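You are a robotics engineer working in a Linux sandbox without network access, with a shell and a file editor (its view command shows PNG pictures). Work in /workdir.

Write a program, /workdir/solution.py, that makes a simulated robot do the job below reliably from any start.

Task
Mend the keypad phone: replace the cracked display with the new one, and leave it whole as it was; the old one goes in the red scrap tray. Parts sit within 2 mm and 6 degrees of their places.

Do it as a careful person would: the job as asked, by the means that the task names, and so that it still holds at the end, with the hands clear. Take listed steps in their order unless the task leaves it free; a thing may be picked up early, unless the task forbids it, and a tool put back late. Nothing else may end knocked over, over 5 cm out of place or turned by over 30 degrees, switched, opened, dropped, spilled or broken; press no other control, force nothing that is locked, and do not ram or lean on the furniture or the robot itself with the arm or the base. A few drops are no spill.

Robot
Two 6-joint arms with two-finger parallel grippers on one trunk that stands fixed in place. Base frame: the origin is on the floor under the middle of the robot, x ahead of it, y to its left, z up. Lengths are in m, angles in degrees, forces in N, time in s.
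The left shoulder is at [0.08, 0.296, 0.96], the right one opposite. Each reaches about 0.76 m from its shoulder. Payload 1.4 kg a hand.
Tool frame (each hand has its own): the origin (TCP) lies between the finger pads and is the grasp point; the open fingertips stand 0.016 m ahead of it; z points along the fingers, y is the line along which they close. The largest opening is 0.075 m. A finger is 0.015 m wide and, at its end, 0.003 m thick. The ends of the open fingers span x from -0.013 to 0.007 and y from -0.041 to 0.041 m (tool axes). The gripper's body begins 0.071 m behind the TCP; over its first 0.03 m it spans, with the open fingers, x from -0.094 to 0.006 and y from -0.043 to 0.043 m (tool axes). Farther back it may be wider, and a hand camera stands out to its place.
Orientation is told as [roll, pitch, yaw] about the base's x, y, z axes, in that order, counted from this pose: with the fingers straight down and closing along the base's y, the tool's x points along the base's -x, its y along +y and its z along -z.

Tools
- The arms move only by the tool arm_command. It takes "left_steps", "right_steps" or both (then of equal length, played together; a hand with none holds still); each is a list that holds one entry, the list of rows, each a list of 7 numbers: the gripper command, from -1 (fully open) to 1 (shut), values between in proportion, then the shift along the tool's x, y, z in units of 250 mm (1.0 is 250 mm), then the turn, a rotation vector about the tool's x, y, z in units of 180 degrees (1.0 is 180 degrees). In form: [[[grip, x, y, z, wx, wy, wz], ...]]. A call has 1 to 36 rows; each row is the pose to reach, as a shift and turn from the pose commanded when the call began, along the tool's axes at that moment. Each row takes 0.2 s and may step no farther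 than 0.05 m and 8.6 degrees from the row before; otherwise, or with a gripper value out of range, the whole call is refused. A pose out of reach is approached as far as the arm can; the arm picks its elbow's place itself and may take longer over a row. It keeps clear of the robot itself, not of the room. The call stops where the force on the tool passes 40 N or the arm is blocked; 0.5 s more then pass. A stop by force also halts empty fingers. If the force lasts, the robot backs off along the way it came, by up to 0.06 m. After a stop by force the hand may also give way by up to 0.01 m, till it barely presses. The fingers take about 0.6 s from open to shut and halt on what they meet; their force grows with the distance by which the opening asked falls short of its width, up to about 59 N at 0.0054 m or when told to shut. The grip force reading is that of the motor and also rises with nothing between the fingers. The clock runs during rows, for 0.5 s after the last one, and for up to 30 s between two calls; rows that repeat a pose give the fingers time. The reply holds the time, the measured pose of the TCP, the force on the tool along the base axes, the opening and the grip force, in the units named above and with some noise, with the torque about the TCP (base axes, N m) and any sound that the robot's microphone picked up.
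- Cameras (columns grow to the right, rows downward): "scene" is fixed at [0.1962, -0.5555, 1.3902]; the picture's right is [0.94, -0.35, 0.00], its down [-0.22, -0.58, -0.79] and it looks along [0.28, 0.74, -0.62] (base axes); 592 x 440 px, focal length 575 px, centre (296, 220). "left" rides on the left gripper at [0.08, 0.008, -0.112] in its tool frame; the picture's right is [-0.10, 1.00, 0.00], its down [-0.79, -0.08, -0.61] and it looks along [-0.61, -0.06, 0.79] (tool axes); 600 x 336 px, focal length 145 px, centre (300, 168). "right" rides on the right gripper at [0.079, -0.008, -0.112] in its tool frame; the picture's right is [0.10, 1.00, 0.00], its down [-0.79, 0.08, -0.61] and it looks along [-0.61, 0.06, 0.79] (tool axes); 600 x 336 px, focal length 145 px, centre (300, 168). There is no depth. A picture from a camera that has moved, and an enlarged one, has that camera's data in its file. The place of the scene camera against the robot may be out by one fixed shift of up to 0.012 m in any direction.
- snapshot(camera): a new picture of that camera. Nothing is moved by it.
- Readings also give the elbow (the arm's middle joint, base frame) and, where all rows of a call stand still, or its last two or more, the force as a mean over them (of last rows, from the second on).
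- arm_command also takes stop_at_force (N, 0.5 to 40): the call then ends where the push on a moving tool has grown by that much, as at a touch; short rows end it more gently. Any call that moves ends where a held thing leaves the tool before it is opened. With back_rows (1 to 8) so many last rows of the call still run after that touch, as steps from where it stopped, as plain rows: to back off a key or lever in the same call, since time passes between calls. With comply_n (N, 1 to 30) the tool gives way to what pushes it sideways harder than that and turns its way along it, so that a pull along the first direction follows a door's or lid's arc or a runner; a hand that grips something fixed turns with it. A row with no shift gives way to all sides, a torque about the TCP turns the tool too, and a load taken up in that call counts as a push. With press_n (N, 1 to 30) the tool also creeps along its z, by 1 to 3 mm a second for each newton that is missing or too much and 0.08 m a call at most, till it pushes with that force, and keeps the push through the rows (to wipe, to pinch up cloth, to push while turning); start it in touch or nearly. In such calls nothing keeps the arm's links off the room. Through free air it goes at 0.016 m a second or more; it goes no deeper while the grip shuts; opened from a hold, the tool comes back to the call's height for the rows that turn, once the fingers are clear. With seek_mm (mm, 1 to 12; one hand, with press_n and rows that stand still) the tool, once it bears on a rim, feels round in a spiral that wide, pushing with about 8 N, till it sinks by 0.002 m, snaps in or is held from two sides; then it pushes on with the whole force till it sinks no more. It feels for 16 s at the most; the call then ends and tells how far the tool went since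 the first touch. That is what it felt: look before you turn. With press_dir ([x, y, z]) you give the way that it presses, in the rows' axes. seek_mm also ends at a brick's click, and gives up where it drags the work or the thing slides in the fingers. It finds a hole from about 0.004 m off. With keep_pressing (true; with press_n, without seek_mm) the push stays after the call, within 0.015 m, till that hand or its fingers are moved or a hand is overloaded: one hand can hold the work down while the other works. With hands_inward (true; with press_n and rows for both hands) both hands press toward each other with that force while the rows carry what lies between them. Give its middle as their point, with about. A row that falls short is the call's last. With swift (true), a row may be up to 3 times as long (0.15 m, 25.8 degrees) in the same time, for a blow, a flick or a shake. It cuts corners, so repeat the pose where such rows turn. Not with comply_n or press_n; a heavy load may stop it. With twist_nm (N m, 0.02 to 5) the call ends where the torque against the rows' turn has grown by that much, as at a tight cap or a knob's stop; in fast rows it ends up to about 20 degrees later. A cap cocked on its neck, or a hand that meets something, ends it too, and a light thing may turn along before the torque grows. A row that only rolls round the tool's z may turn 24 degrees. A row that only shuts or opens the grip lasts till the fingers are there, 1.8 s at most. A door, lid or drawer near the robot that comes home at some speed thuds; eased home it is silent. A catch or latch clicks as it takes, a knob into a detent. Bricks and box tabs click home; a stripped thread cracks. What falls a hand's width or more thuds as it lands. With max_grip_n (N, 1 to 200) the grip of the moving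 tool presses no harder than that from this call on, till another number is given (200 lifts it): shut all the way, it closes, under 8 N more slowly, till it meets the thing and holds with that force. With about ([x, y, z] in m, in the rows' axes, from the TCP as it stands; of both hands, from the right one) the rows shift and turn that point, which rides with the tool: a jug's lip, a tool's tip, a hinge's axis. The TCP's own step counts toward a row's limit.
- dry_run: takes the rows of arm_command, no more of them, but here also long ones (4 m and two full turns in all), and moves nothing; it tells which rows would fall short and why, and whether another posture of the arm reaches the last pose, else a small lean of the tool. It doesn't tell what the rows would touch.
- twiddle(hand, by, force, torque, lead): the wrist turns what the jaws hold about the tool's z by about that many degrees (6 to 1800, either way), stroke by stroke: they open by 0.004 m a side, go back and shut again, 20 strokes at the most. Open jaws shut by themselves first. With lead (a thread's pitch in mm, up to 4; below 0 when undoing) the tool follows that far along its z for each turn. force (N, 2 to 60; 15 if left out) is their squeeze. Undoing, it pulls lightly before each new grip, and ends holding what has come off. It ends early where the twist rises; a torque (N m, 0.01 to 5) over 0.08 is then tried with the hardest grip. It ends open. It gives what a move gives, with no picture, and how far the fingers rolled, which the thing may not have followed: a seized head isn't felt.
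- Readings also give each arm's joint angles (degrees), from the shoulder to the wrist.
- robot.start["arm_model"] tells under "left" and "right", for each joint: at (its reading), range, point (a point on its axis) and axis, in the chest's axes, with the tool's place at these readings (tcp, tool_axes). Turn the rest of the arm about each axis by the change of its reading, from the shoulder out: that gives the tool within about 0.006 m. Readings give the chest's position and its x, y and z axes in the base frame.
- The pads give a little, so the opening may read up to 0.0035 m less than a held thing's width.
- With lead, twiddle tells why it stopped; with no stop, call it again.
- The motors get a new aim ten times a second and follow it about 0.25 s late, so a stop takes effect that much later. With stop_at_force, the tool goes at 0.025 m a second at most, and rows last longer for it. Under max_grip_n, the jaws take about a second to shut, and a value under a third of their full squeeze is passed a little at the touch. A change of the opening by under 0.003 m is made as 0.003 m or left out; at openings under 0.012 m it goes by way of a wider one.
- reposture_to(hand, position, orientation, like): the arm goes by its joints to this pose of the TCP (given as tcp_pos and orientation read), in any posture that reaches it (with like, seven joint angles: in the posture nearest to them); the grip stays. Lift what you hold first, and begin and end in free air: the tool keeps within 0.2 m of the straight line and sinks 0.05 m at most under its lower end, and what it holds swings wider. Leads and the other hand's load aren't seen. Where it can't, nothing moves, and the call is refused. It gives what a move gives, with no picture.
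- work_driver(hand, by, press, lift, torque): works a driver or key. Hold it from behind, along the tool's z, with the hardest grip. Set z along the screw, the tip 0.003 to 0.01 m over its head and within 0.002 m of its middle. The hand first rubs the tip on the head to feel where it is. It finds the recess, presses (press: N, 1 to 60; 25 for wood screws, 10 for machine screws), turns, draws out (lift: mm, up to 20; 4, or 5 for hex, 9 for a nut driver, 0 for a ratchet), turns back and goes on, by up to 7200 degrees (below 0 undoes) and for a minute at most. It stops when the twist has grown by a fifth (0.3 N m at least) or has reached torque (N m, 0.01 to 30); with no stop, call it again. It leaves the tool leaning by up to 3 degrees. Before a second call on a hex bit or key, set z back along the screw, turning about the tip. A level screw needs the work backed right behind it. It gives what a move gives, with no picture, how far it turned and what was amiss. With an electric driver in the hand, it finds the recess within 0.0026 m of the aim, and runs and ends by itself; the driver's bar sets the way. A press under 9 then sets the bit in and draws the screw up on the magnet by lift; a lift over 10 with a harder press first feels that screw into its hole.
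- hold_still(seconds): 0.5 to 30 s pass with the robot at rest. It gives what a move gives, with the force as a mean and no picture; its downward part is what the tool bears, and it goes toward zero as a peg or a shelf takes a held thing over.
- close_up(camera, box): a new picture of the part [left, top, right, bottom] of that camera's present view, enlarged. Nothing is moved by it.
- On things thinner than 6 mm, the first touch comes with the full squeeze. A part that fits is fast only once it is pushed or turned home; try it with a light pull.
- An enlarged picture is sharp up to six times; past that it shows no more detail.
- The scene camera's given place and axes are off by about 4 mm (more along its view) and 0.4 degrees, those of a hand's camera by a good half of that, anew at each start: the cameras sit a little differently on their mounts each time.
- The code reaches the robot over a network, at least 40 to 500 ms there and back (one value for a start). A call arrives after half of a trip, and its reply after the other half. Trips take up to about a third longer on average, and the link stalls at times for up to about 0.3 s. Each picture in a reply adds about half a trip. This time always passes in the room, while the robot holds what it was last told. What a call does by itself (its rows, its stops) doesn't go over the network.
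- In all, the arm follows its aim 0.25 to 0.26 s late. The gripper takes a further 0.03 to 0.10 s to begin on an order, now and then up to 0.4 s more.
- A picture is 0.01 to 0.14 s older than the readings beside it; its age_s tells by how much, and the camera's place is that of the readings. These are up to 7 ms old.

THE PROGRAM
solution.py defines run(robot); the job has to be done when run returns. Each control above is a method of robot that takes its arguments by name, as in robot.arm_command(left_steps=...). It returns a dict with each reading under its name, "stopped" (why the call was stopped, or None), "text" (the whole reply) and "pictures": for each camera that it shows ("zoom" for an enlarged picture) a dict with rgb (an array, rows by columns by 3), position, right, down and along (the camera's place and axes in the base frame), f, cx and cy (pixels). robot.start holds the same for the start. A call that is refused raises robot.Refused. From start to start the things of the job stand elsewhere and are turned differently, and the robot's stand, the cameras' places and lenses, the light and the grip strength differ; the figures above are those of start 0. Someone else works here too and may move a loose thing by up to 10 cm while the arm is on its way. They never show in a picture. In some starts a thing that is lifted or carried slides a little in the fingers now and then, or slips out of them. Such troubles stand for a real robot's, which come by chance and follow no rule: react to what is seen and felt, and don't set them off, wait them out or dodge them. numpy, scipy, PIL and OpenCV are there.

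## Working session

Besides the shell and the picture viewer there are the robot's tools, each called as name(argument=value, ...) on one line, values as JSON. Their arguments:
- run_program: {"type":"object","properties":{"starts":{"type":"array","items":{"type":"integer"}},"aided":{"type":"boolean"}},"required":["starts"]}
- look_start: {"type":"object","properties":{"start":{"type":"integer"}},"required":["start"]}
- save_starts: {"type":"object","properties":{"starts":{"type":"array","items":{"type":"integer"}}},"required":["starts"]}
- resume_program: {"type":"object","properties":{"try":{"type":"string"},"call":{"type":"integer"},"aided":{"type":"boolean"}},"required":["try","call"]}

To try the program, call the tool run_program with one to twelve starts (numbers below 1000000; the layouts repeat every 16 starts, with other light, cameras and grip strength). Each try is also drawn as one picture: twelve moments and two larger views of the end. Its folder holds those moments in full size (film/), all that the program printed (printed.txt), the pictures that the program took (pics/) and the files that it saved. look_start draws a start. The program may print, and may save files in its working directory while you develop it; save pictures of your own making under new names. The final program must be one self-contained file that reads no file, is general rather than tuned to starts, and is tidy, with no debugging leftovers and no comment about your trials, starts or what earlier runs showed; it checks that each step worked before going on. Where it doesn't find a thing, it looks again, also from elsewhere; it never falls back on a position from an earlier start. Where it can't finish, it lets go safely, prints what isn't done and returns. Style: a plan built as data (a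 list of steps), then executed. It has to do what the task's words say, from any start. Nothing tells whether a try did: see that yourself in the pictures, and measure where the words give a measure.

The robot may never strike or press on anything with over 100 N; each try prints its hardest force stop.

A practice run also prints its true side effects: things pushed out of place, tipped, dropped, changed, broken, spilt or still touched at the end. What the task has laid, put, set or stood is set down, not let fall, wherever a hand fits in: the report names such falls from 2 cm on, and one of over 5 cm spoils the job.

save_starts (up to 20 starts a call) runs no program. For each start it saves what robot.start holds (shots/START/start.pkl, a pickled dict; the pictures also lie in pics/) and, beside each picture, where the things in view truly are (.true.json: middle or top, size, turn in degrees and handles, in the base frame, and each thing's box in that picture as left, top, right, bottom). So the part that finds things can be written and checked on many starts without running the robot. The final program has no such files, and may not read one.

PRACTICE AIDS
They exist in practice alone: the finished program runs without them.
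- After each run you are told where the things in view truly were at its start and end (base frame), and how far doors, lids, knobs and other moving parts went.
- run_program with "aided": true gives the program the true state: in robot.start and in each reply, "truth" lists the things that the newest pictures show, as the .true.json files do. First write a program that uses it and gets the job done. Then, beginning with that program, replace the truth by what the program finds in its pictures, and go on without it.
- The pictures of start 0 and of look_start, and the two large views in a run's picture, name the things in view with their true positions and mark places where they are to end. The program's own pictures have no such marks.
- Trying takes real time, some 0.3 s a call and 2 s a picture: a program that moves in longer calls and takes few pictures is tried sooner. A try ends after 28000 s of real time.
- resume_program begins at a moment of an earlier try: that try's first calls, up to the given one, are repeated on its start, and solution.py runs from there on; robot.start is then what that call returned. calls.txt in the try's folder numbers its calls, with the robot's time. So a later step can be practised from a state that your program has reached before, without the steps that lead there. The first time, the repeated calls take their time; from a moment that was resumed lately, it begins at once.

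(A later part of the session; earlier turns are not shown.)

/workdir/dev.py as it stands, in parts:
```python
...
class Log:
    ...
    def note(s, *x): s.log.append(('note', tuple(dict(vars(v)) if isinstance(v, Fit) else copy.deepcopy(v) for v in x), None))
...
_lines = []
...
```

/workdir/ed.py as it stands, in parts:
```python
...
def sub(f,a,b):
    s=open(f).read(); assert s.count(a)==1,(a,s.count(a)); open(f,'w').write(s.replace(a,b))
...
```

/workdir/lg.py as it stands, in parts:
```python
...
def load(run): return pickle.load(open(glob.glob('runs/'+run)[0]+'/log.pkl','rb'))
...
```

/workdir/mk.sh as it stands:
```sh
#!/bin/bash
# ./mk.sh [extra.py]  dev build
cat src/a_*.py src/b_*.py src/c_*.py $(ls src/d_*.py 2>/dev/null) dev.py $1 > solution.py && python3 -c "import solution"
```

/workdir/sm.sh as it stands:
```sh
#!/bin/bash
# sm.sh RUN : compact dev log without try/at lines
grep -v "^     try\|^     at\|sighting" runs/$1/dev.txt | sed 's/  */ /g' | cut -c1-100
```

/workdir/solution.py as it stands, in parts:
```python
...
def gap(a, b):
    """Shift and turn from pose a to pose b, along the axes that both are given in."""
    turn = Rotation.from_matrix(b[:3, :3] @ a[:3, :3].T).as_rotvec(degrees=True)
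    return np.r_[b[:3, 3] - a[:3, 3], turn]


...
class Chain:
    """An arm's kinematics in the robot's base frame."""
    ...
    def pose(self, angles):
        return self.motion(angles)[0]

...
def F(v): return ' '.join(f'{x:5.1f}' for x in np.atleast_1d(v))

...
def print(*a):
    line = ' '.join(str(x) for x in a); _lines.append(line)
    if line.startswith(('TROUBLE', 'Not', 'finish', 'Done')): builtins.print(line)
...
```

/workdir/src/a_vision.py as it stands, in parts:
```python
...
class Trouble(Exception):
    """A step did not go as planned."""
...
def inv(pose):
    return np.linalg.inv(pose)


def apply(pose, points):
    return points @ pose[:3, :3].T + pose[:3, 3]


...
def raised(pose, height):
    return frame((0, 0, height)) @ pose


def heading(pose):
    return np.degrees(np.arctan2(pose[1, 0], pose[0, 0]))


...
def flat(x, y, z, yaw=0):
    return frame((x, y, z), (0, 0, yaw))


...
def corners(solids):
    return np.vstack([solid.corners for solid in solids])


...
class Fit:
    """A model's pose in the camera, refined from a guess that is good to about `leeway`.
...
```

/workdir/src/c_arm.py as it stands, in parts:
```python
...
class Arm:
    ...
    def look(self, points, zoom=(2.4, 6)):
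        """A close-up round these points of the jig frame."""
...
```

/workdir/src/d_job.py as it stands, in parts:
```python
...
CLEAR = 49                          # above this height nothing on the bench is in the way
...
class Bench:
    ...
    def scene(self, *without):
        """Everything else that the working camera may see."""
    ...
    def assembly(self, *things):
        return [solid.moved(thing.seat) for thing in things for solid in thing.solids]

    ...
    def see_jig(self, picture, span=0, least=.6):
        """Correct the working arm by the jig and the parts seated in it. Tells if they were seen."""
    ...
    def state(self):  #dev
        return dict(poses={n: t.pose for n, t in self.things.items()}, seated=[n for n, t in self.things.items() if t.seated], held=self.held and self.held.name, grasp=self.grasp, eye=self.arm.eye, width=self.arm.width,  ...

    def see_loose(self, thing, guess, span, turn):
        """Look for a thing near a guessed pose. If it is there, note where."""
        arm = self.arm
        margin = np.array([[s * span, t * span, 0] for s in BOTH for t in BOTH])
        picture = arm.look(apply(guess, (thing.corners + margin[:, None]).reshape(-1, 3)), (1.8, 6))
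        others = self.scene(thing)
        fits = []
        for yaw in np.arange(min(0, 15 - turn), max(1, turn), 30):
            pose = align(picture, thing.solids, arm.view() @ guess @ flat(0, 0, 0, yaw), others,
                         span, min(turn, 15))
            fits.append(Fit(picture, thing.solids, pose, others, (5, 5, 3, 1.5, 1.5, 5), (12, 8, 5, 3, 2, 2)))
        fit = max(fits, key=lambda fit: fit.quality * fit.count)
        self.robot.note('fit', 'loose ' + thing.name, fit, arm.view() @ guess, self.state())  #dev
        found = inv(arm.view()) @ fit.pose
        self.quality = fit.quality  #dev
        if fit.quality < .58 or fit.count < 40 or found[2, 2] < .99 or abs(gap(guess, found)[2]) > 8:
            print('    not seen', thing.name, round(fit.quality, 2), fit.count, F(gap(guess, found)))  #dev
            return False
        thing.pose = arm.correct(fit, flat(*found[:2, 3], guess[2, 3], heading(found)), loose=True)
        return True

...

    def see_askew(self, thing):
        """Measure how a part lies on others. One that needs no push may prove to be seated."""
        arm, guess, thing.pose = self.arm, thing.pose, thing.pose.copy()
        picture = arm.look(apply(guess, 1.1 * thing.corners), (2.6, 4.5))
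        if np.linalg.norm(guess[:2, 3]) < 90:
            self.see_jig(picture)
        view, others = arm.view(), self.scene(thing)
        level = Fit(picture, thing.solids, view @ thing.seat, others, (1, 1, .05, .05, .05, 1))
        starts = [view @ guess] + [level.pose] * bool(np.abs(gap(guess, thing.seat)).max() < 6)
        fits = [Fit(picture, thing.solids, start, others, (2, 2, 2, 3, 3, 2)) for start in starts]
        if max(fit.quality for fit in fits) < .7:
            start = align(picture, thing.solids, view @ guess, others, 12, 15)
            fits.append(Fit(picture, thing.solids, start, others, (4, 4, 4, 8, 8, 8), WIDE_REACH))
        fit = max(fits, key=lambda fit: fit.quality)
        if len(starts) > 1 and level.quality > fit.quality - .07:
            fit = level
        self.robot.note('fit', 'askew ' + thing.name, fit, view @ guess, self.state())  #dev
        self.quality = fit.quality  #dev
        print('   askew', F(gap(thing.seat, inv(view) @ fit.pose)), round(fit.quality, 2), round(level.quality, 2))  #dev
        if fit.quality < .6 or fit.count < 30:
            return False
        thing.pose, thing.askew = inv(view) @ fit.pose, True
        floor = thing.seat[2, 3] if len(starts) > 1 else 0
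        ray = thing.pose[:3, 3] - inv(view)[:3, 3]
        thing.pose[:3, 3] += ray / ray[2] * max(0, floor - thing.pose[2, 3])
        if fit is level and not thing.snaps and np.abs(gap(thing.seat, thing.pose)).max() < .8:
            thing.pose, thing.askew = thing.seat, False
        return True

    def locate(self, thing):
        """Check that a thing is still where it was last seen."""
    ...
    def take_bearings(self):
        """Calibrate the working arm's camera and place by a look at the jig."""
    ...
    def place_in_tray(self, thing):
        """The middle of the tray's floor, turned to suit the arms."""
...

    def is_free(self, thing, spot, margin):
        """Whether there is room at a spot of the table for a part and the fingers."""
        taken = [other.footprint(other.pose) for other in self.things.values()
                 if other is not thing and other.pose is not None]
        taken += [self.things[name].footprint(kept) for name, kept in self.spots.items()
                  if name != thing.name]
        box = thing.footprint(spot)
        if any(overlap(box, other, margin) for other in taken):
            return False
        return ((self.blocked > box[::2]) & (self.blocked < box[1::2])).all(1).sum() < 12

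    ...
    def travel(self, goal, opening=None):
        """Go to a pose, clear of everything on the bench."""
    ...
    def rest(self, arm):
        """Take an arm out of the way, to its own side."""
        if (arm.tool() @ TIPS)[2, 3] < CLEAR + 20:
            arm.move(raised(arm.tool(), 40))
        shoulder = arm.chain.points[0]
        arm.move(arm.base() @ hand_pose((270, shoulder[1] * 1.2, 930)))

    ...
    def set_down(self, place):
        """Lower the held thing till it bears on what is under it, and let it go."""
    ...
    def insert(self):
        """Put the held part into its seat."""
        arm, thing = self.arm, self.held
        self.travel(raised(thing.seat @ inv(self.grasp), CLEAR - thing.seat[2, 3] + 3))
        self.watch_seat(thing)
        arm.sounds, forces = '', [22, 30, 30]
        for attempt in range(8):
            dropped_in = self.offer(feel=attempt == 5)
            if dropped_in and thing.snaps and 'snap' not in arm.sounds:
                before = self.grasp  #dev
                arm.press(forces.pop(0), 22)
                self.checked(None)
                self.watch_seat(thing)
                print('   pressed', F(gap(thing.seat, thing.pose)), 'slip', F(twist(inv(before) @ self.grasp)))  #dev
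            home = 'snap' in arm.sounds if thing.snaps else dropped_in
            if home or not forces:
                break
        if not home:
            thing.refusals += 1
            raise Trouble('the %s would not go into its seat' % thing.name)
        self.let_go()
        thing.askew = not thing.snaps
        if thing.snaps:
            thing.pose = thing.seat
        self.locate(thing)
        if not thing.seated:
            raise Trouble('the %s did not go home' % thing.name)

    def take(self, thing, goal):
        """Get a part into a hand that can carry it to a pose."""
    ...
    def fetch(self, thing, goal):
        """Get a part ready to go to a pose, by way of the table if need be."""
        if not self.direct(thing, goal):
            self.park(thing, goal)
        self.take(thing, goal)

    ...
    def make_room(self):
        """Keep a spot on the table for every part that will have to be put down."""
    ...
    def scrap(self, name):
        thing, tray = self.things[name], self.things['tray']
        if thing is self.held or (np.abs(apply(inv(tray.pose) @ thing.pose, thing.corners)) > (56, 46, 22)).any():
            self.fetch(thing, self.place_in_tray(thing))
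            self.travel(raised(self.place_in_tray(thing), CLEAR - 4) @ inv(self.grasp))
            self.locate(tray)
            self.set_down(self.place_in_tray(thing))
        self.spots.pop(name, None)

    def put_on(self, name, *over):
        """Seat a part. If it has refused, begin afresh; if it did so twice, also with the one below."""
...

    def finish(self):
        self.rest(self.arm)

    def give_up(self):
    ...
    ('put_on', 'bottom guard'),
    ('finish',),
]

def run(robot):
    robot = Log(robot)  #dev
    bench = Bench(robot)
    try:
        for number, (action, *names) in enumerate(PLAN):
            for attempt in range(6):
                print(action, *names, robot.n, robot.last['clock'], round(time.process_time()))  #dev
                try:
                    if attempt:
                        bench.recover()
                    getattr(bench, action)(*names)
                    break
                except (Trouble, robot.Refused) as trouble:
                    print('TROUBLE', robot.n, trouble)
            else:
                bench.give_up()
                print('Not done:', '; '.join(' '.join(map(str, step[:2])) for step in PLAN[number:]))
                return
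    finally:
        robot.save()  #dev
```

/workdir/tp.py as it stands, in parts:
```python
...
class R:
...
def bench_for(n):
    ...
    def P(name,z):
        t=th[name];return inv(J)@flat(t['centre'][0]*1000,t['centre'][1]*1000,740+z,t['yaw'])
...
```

```bash
cd /workdir && cat > t23.py <<'E'
from solution import *
from builtins import print
from lg import *
rows=[]
for d in sorted(glob.glob('runs/048_*')+glob.glob('runs/039_*')):
    st,log=pickle.load(open(d+'/log.pkl','rb'))
    ch={s:Chain(st,s) for s in('left','right')}
    S=[kw for n,kw,r in log if n=='note' and kw[0]=='send']
    for i,k in enumerate(S):
        _,side,b,aimed,a,aim2,n,opt,w,f=k
        if 'max_grip_n' in opt:
            c=ch[side];p=S[i-1];q=S[i-2]
            dz=gap(c.pose(b),c.pose(a))[2]
            push=gap(c.pose(b),c.pose(aimed))[2]
            rows.append((d[-3:],side[0],w,dz,push,*(aimed-b)[1:4],*(a-b)[1:4],gap(c.pose(p[2]),c.pose(p[4]))[2],*(q[4]-q[2])[1:3]))
R=np.array([r[2:] for r in rows])
print(len(R),'dz pct',np.percentile(R[:,1],[1,5,10,25,50,75,90,95,99]))
for r in sorted(rows,key=lambda r:r[3])[:22]: print(r[0],r[1],F(r[2:5]),'| lag',np.round(r[5:8],2),'moved',np.round(r[8:11],2),'ease dz',F(r[11]),'prev',np.round(r[12:],2))
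print('---')
for r in rows[::18]: print(r[0],r[1],F(r[2:5]),'| lag',np.round(r[5:8],2),'moved',np.round(r[8:11],2),'ease dz',F(r[11]),'prev',np.round(r[12:],2))
E
python3 t23.py
```

```text
254 dz pct [-2.64 -1.83 -1.31 -0.61 -0.21 -0.1   0.01  0.13  0.4 ]
108 l  57.2  -3.2  -5.0 | lag [ 0.63 -0.    0.21] moved [ 0.39 -0.06 -0.19] ease dz  -0.2 prev [0.21 0.54]
112 l  57.4  -3.0  -4.5 | lag [ 0.46  0.34 -0.32] moved [ 0.01  0.71 -0.89] ease dz   0.3 prev [1.28 0.71]
106 l  57.3  -2.7  -4.0 | lag [ 0.32  0.49 -0.38] moved [ 0.05  0.62 -0.33] ease dz   0.3 prev [1.95 0.43]
112 l  57.4  -2.6  -3.9 | lag [ 0.08  0.92 -0.87] moved [-0.01  0.72 -0.89] ease dz   0.1 prev [1.66 0.23]
111 l  57.4  -2.4  -4.2 | lag [ 0.44  0.23 -0.6 ] moved [ 0.07  0.48 -0.71] ease dz   0.4 prev [1.69 0.13]
100 l  32.8  -2.2  -4.9 | lag [ 0.43  0.37 -0.55] moved [ 0.01  0.57 -1.02] ease dz  -0.0 prev [0.6  0.04]
107 l  35.4  -2.1  -4.3 | lag [ 0.11  0.89 -0.68] moved [-0.16  0.82 -0.71] ease dz  -0.4 prev [1.57 0.57]
117 r  35.2  -2.0  -5.0 | lag [ 0.67 -0.11  0.11] moved [ 0.03  0.41 -0.41] ease dz   0.1 prev [0.33 0.77]
107 l  57.4  -2.0  -3.7 | lag [ 0.2   0.6  -0.67] moved [ 0.02  0.49 -0.53] ease dz   0.3 prev [0.66 0.46]
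127 l  38.8  -1.9  -4.9 | lag [ 0.35  0.55 -0.44] moved [-0.    0.5  -0.22] ease dz   0.4 prev [1.8 0.4]
101 r  32.7  -1.9  -5.4 | lag [ 0.31  0.7  -0.35] moved [ 0.05  0.39 -0.25] ease dz   0.6 prev [0.99 1.2 ]
127 r  51.2  -1.9  -5.0 | lag [ 0.15  0.84 -0.54] moved [-0.06  0.57 -0.28] ease dz  -0.3 prev [0.96 1.51]
110 l  33.1  -1.9  -4.4 | lag [ 0.44  0.28 -0.38] moved [ 0.    0.51 -0.54] ease dz   0.2 prev [1.49 0.9 ]
111 r  57.4  -1.8  -3.8 | lag [ 0.47  0.07 -0.19] moved [ 0.03  0.37 -0.55] ease dz   0.2 prev [0.41 0.47]
108 l  51.5  -1.7  -4.8 | lag [ 0.18  0.67 -0.26] moved [ 0.02  0.32 -0.26] ease dz   0.2 prev [1.09 1.83]
117 r  57.4  -1.6  -4.1 | lag [ 0.25  0.6  -0.42] moved [-0.02  0.49 -0.31] ease dz   0.2 prev [1.68 0.29]
124 r  32.0  -1.6  -5.1 | lag [ 0.29  0.61 -0.35] moved [ 0.04  0.3  -0.2 ] ease dz   0.2 prev [1.43 0.99]
117 r  57.4  -1.5  -4.7 | lag [ 0.35  0.64 -0.37] moved [ 0.02  0.4  -0.4 ] ease dz   0.3 prev [1.15 0.38]
107 l  35.4  -1.5  -4.5 | lag [ 0.38  0.36 -0.37] moved [-0.    0.39 -0.52] ease dz  -0.2 prev [0.78 0.06]
108 l  32.8  -1.5  -4.7 | lag [0.56 0.07 0.06] moved [-0.28  0.91 -0.71] ease dz  -0.1 prev [0.31 2.82]
109 r  38.9  -1.5  -4.5 | lag [ 0.63 -0.15 -0.05] moved [ 0.12  0.1  -0.25] ease dz  -0.0 prev [1.13 0.6 ]
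117 r  51.2  -1.4  -4.0 | lag [ 0.38  0.43 -0.37] moved [-0.    0.41 -0.28] ease dz   0.2 prev [1.54 0.74]
---
100 l  57.3  -0.1  -3.9 | lag [0.46 0.11 0.02] moved [0.01 0.01 0.03] ease dz  -0.9 prev [1.06 1.34]
101 r  38.4  -0.4  -4.7 | lag [0.38 0.34 0.11] moved [-0.01  0.1   0.19] ease dz   0.0 prev [ 0.5  -0.11]
102 l  51.1  -0.7  -4.1 | lag [ 0.53  0.13 -0.15] moved [0.05 0.11 0.01] ease dz   0.2 prev [1.58 0.77]
104 l  33.0   0.1  -3.8 | lag [ 0.48  0.07 -0.15] moved [-0.01 -0.01 -0.04] ease dz  -1.6 prev [0.15 0.14]
108 l  32.0  -0.4  -4.4 | lag [ 0.69 -0.33  0.42] moved [ 0.07 -0.04 -0.03] ease dz  -0.5 prev [0.32 0.92]
109 r  57.3  -0.2  -4.8 | lag [ 0.52  0.29 -0.22] moved [ 0.02  0.01 -0.02] ease dz  -0.1 prev [1.32 0.89]
105 l  51.1   0.0  -3.0 | lag [ 0.39  0.14 -0.29] moved [-0.   -0.02 -0.  ] ease dz   0.1 prev [2.23 0.04]
107 l  57.4  -2.0  -3.7 | lag [ 0.2   0.6  -0.67] moved [ 0.02  0.49 -0.53] ease dz   0.3 prev [0.66 0.46]
110 l  51.1  -0.1  -3.4 | lag [ 0.38  0.27 -0.25] moved [0.01 0.02 0.03] ease dz  -0.6 prev [1.37 0.51]
112 l  32.2  -0.0  -4.4 | lag [ 0.5   0.01 -0.34] moved [-0.05  0.07 -0.43] ease dz   0.3 prev [1.36 0.65]
113 l  51.1  -0.2  -3.2 | lag [ 0.39  0.23 -0.42] moved [ 0.04 -0.01 -0.19] ease dz   0.4 prev [2.16 0.41]
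115 l  51.3  -0.0  -3.3 | lag [ 0.43  0.06 -0.3 ] moved [-0.04  0.08 -0.17] ease dz  -1.2 prev [0.07 1.18]
116 l  38.8  -0.1  -2.8 | lag [ 0.43  0.22 -0.  ] moved [-0.03  0.13 -0.06] ease dz   0.1 prev [2.04 0.62]
124 l  57.5  -0.3  -4.3 | lag [ 0.77 -0.44  0.57] moved [ 0.27 -0.45  0.4 ] ease dz  -0.7 prev [-0.12  1.81]
127 l  57.5  -0.8  -4.0 | lag [ 0.44  0.23 -0.21] moved [ 0.02  0.17 -0.12] ease dz   0.3 prev [1.77 0.62]
```

```bash
cd /workdir && for r in 107 127; do echo "== $r"; ./sm.sh 048_start$r | sed -n '/^put_on keypad/,/^put_on cover/p' | head -30; done; echo == 110;  ./sm.sh 048_start110 | sed -n '/^scrap/,/^put_on keypad/p' | grep -v strewn | head -80
```

```text
== 107
put_on keypad 376 667.1 50
 carry keypad left 0.0 0.0 0.0 5.8
 not seen keypad 0.27 178 -3.7 9.1 -0.3 -0.1 0.4 3.5
 not seen keypad 0.45 161 -4.3 24.7 -0.8 -0.3 0.3 3.5
 askew -148.6 11.6 -31.0 0.3 0.9 3.6 0.26 0.0
TROUBLE 380 the keypad was not where it had been
put_on keypad 380 670.7 51
 found keypad -123.4 34.9 0.0 0.0 0.0 3.7 False
 carry keypad left 0.0 0.0 0.0 5.6
 grip 32.8 -0.5 0.2 0.9 -0.2 0.1 -0.2
 pull -2.7 21 
 held -0.0 -0.1 -0.2 0.0 -0.1 0.1 0.8
 offered -1.1 -2.1 1.0 -0.2 -0.5 0.2 0.93 0.83 6.2
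 offered 1.3 0.7 0.8 0.2 -0.6 -0.1 0.92 0.86 4.9
 offered 0.5 -0.4 -0.5 -0.0 -0.6 -0.0 0.91 0.85 6.4
 askew 0.2 -0.2 0.0 -0.0 -0.0 0.0 0.91 0.91
put_on cover keypad 442 776.9 61
== 127
put_on keypad 302 534.5 37
 carry keypad right 0.0 0.0 180.0 7.6
 not seen keypad 0.0 2 -7.5 -8.1 -0.1 0.0 -0.0 0.0
 not seen keypad 0.03 7 -27.7 -5.8 0.6 -0.0 -0.0 -7.8
 askew 70.9 -98.3 -29.4 0.1 -0.2 -5.0 0.02 0.0
TROUBLE 311 the keypad was not where it had been
put_on keypad 311 553.6 39
 found keypad 194.8 -134.4 0.0 0.0 0.0 0.5 False
 carry keypad right 0.0 0.0 180.0 4.6
 grip 33.4 2.0 -1.9 -1.0 -0.5 -0.3 0.1
 pull -2.3 11 
 held 0.2 -0.0 0.5 0.1 -0.1 0.0 0.78
 offered -0.5 0.8 1.4 0.2 0.7 0.2 0.86 0.88 6.1
 askew -0.1 0.3 0.0 0.0 0.0 -0.0 0.86 0.86
put_on cover keypad 345 616.4 45
== 110
scrap cracked display 155 207.9 32
 carry cracked display left 0.0 0.0 0.0 0.0
 grip 32.0 -1.5 0.3 -0.7 0.1 0.2 0.2
 pull -2.0 16 
 held 0.4 0.0 -0.2 -0.0 -0.1 -0.0 0.88
 stopped: stopped in row 8 (left hand): the held thing left the tool; the commanded pose is now the 
TROUBLE 179 the cracked display slipped out of the fingers
scrap cracked display 179 241.6 35
 found cracked display 104.4 -7.7 4.5 -4.1 10.9 -36.5 True
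 sides {False: np.float64(1.6411149027536878), True: np.float64(3.0)}
 carry cracked display right 0.0 0.0 180.0 3.0
 eye 83.1 -10.5 -114.0 -30.7 -27.8 81.1 0.76
 askew 127.1 -9.7 -25.3 -3.2 10.5 -36.4 0.88 0.0
 askew 126.8 -9.9 -26.6 -5.0 4.8 -36.2 0.76 0.0
 askew 126.8 -10.6 -25.7 -4.8 4.9 -36.1 0.74 0.0
 grip 32.0 0.4 0.3 1.5 -0.0 -0.0 0.1
TROUBLE 225 the fingers missed the cracked display
scrap cracked display 225 303.7 41
 sides {False: np.float64(0.0), True: np.float64(5.037983738293406)}
 carry cracked display right 0.0 0.0 180.0 0.0
 askew 127.8 -10.3 -25.1 -4.7 4.8 -36.0 0.77 0.0
 askew 127.5 -10.4 -25.9 -4.8 4.3 -36.1 0.77 0.0
 askew 127.8 -11.0 -25.3 -3.2 10.1 -36.2 0.88 0.0
 askew 127.3 -11.1 -25.7 -3.4 10.4 -36.4 0.87 0.0
 askew 127.1 -11.1 -25.6 -3.4 10.5 -36.3 0.87 0.0
 askew 127.3 -11.2 -25.7 -3.5 10.5 -36.3 0.87 0.0
 askew 127.2 -11.2 -25.8 -3.4 10.5 -36.3 0.88 0.0
 grip 32.0 0.3 -0.3 0.3 0.0 -0.0 0.1
 pull -1.8 21 
 held 0.2 -0.0 0.1 -0.0 -0.2 0.0 0.9
 held 0.1 0.0 0.1 -0.0 -0.1 0.0 0.98
 down 0 -0.4 0.1 -1.1 -0.2 -0.1 -0.1 -1.6 0.3 8.6
put_on new display 278 373.5 45
 carry new display left 0.0 0.0 0.0 3.0
 grip 32.4 -0.6 -0.3 -0.5 -0.2 0.2 -0.1
 pull -3.0 11 
 held 0.1 0.0 -0.3 0.0 0.1 -0.1 0.99
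 offered 0.5 0.7 -0.5 0.1 -0.2 0.3 0.81 0.96 8.3
 askew -0.0 0.2 -0.0 0.0 0.0 -0.0 0.93 0.93
put_on retainer new display 324 443.1 48
 carry retainer left 0.0 0.0 0.0 0.0
 grip 38.6 -1.1 -0.9 -0.9 -0.4 0.4 0.1
 pull -1.9 21 
 held 0.1 0.1 -0.2 0.0 -0.3 -0.1 0.98
 offered -0.4 0.4 0.8 0.2 0.5 0.0 0.77 0.96 7.7
 press 22 22 -4.6 1.4 23.0 
 pressed -0.4 0.2 0.3 0.1 0.7 -0.1 slip -0.0 -0.0 0.0 -0.0 0.1 -0.0
 offered -0.0 0.5 0.7 0.2 0.2 0.2 0.76 0.94 8.4
 press 30 22 -5.4 0.5 30.0 
 pressed -0.4 0.2 0.4 0.0 0.6 0.4 slip -0.0 -0.0 0.1 -0.0 0.0 0.0
 offered 0.1 0.4 1.0 0.2 0.2 0.0 0.77 0.88 7.5
 press 30 22 -5.8 0.9 30.4 
 pressed -0.4 0.3 0.5 0.1 0.8 0.2 slip 0.0 -0.0 -0.0 -0.0 -0.0 0.0
TROUBLE 379 the retainer would not go into its seat
put_on retainer new display 379 514.5 53
 held 0.1 -0.0 -0.5 -0.1 -0.3 0.1 0.99
 down 0 1.3 -0.9 3.9 -0.2 -0.0 -0.1 -1.3 0.5 6.8
 carry retainer left 0.0 0.0 0.0 0.0
 grip 38.6 -0.3 -0.2 0.7 0.0 0.1 0.0
 pull -2.1 26 
 held 0.0 0.0 -0.3 -0.1 0.1 -0.0 0.97
 offered 0.0 0.6 0.9 0.1 0.5 -0.1 0.75 0.94 8.4
 press 22 22 -5.3 1.9 23.2 snap
 pressed -0.4 0.2 0.3 0.5 0.6 0.0 slip 0.1 -0.1 0.4 -0.1 -0.7 0.1
put_on keypad 426 574.5 55
```

```bash
cd /workdir && grep -c "BODY" runs/048_*/dev.txt runs/039_*/dev.txt | grep -v ":0"; grep -h "not seen\|BODY" runs/048_*/dev.txt runs/039_*/dev.txt | awk '{print $1,$2,$3,$4}' | sed 's/[0-9.]*$//' | sort | uniq -c | sort -rn | head; grep -h "pull" runs/048_*/dev.txt runs/039_*/dev.txt | awk '{print $3, $4}' | sort | uniq -c | sort -k2 -n; grep -c "press " runs/048_*/dev.txt | tr '\n' ' ' | sed 's/runs.048_start//g; s/.dev.txt//g'; echo;  grep -c "offered" runs/048_*/dev.txt | tr '\n' ' ' | sed 's/runs.048_start//g; s/.dev.txt//g'
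```

```text
runs/039_start102/dev.txt:1
    180 not seen new display
     12 not seen tray 
      9 held not seen 
      5 not seen cracked display
      4 not seen keypad 
      1 BODY? 0.7  
      8 11 
      9 16 pop
     76 16 
     32 21 pop
     76 21 
      5 26 
     21 26 pop
     14 31 pop
      4 36 pop
105:3 106:6 107:3 110:6 112:3 113:4 114:5 115:2 116:4 117:4 124:0 127:4 
105:7 106:8 107:9 110:9 112:6 113:7 114:8 115:9 116:8 117:6 124:0 127:6 
```

```bash
cd /workdir && cat ed.py && cat > /tmp/e1.py <<'E'
from ed import *
sub(D,"""        if fit.quality < .58 or fit.count < 40 or found[2, 2] < .99 or abs(gap(guess, found)[2]) > 8:
""","""        least = np.interp(fit.count, (15, 40), (1, .58))
        if fit.quality <= least or found[2, 2] < .99 or abs(gap(guess, found)[2]) > 8:
""")
sub(D,"""    def see_askew(self, thing):
""","""    def check_home(self, *things):
        \"\"\"Make sure by a close look that these parts sit in their seats.\"\"\"
        picture = self.arm.look(1.1 * corners(self.assembly(*things)), (2.4, 4.5))
        self.see_jig(picture)
        view = self.arm.view()
        for thing in things:
            fit = Fit(picture, thing.solids, view @ thing.seat, self.scene(thing), (1, 1, 1, 1, 1, 1))
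            miss = gap(thing.seat, inv(view) @ fit.pose)
            self.robot.note('fit', 'home ' + thing.name, fit, view @ thing.seat, self.state())  #dev
            print('   home', thing.name, F(miss), round(fit.quality, 2), fit.count)  #dev

    def see_askew(self, thing):
""")
sub(D,"""        thing.askew = not thing.snaps
        if thing.snaps:
            thing.pose = thing.seat
        self.locate(thing)
        if not thing.seated:
""","""        thing.askew = not thing.snaps
        if thing.snaps:
            thing.pose = thing.seat
            self.check_home(thing)
        else:
            self.locate(thing)
        if not thing.seated:
""")
sub(D,"""    def finish(self):
        self.rest(self.arm)
""","""    def check(self, *names):
        self.take_bearings()
        self.check_home(*(self.things[name] for name in names))

    def finish(self):
        self.rest(self.arm)
""")
sub(D,"""    ('finish',),
""","""    ('check', 'cover', 'keypad', 'top guard', 'bottom guard'),
    ('finish',),
""")
sub(D,"for attempt in range(6):\n                print(action","for attempt in range(10):\n                print(action")
sub(D,"""        thing, tray = self.things[name], self.things['tray']
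        if thing is self.held or (np.abs(apply(inv(tray.pose) @ thing.pose, thing.corners)) > (56, 46, 22)).any():
            self.fetch(thing, self.place_in_tray(thing))
            self.travel(raised(self.place_in_tray(thing), CLEAR - 4) @ inv(self.grasp))
            self.locate(tray)
            self.set_down(self.place_in_tray(thing))
""","""        thing, tray = self.things[name], self.things['tray']
        if not self.in_tray(thing):
            self.fetch(thing, self.place_in_tray(thing))
            self.travel(raised(self.place_in_tray(thing), CLEAR - 4) @ inv(self.grasp))
            self.locate(tray)
            self.set_down(self.place_in_tray(thing))
        if not self.in_tray(thing):
            raise Trouble('the %s did not end up in the tray' % name)
""")
sub(D,"""    def is_free(self, thing, spot, margin):
""","""    def in_tray(self, thing):
        inside = apply(inv(self.things['tray'].pose) @ thing.pose, thing.corners)
        return thing is not self.held and (np.abs(inside) < (56, 46, 22)).all()

    def is_free(self, thing, spot, margin):
""")
E
python3 /tmp/e1.py && ./mk.sh && cat > tp2.py <<'E'
from tp import *
import time
for x0,y0 in ((550,35),(550,85),(550,-15),(500,-15),(500,-65),(500,85),(400,135),(400,-65),(350,35),(450,185),(600,185)):
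    b,c=bench_for(8);solution._lines.clear();t0=time.time()
    J=flat(x0,y0,740,-90)
    for a in b.arms: a.state[12:16]=np.r_[inv(J)[:3,3],heading(inv(J))]
    x,y=np.meshgrid(np.arange(-350,350,3),np.arange(-240,60,3));P=np.c_[x.ravel(),y.ravel()];b.blocked=P[(P[:,1]<-204)|(P[:,1]>52)]
    b.map_table=lambda:None
    try: b.make_room()
    except Trouble as e: print('FAIL',e)
    print(x0,y0,round(time.time()-t0),' | '.join(' '.join(l.split()[1:]).replace('.0 ',' ').replace(' display','').replace(' guard','').replace('left','L').replace('right','R').replace(' 0 0 0',' ') for l in solution._lines))
E
timeout 550 python3 tp2.py
```

```text
B='src/b_models.py';D='src/d_job.py';C='src/c_arm.py';A='src/a_vision.py'
def sub(f,a,b):
    s=open(f).read(); assert s.count(a)==1,(a,s.count(a)); open(f,'w').write(s.replace(a,b))
def between(f,a,b,new):
    s=open(f).read(); assert s.count(a)==1,(a,s.count(a)); i=s.index(a); j=s.index(b,i+1); open(f,'w').write(s[:i]+new+s[j:])
550 35 13 cracked L 80 -160  -45 31.5 | cover L -160  0 0 30.5 | bottom R 120 -20  0 22.8 | keypad L -190 -80  0 36.9 | top L -20 -100  0 16.7 | retainer L -200 -160  0 27.8
550 85 19 cracked L 120 -160  -45 24.1 | new L -20 -100  0 11.3 | cover L -160  0 0 21.7 | bottom L 30 -100  0 19.9 | keypad L -190 -80  0 27.2 | top L -260 -20  0 14.1 | retainer L -200 -160  0 18.2
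550 -15 18 cracked L 120 -100  45 65.6 | cover R 160 -10  0 36.6 | bottom R 50 -100  0 19.6 | keypad R 190 -90  0 32.8 | top L -120  0 0 19.8 | retainer L -10 -90  0 53.9
500 -15 3 cover R 30 -100  0 32.3 | bottom R 120  0 0 8.2 | keypad R 130 -90  0 23.5 | top L -120  0 0 12.7 | retainer L -180  0 0 32.2
500 -65 3 cover R 40 -100  0 12.3 | bottom R 120  0 0 5.7 | keypad R 170  0 0 8.8 | top L -120  0 0 20.0 | retainer R 150 -90  0 25.8
500 85 10 cracked L 120 -100  -45 7.5 | cover L -160  0 0 6.4 | bottom L 10 -100  0 14.4 | keypad L -190 -80  0 19.2 | top L -260  0 0 8.3 | retainer L -200 -160  0 9.5
400 135 3 cracked L 140 -20  0 4.2 | cover L 30 -100  0 4.2 | bottom L 130 -110  0 5.4 | keypad L -120  0 0 5.8 | top L -170  0 0 4.7 | retainer L -200 -90  0 7.9
400 -65 3 cover R 30 -100  0 7.2 | bottom R 120  0 0 5.7 | keypad R 130 -90  0 8.5 | top L -120  0 0 5.2 | retainer R 180  0 0 11.2
350 35 3 cover L 30 -100  0 4.2 | bottom L 130 -100  0 5.0 | keypad L -120  0 0 5.8 | top L -170  0 0 4.7 | retainer L -200 -90  0 7.9
450 185 4 cracked L 140 -60  45 5.8 | cover L 30 -100  0 4.2 | bottom L 130 -150  0 6.7 | keypad L -120  0 0 5.8 | top L -170  0 0 4.7 | retainer L -200 -90  0 7.9
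FAIL there is no room to put the cracked display down
600 185 2 
```

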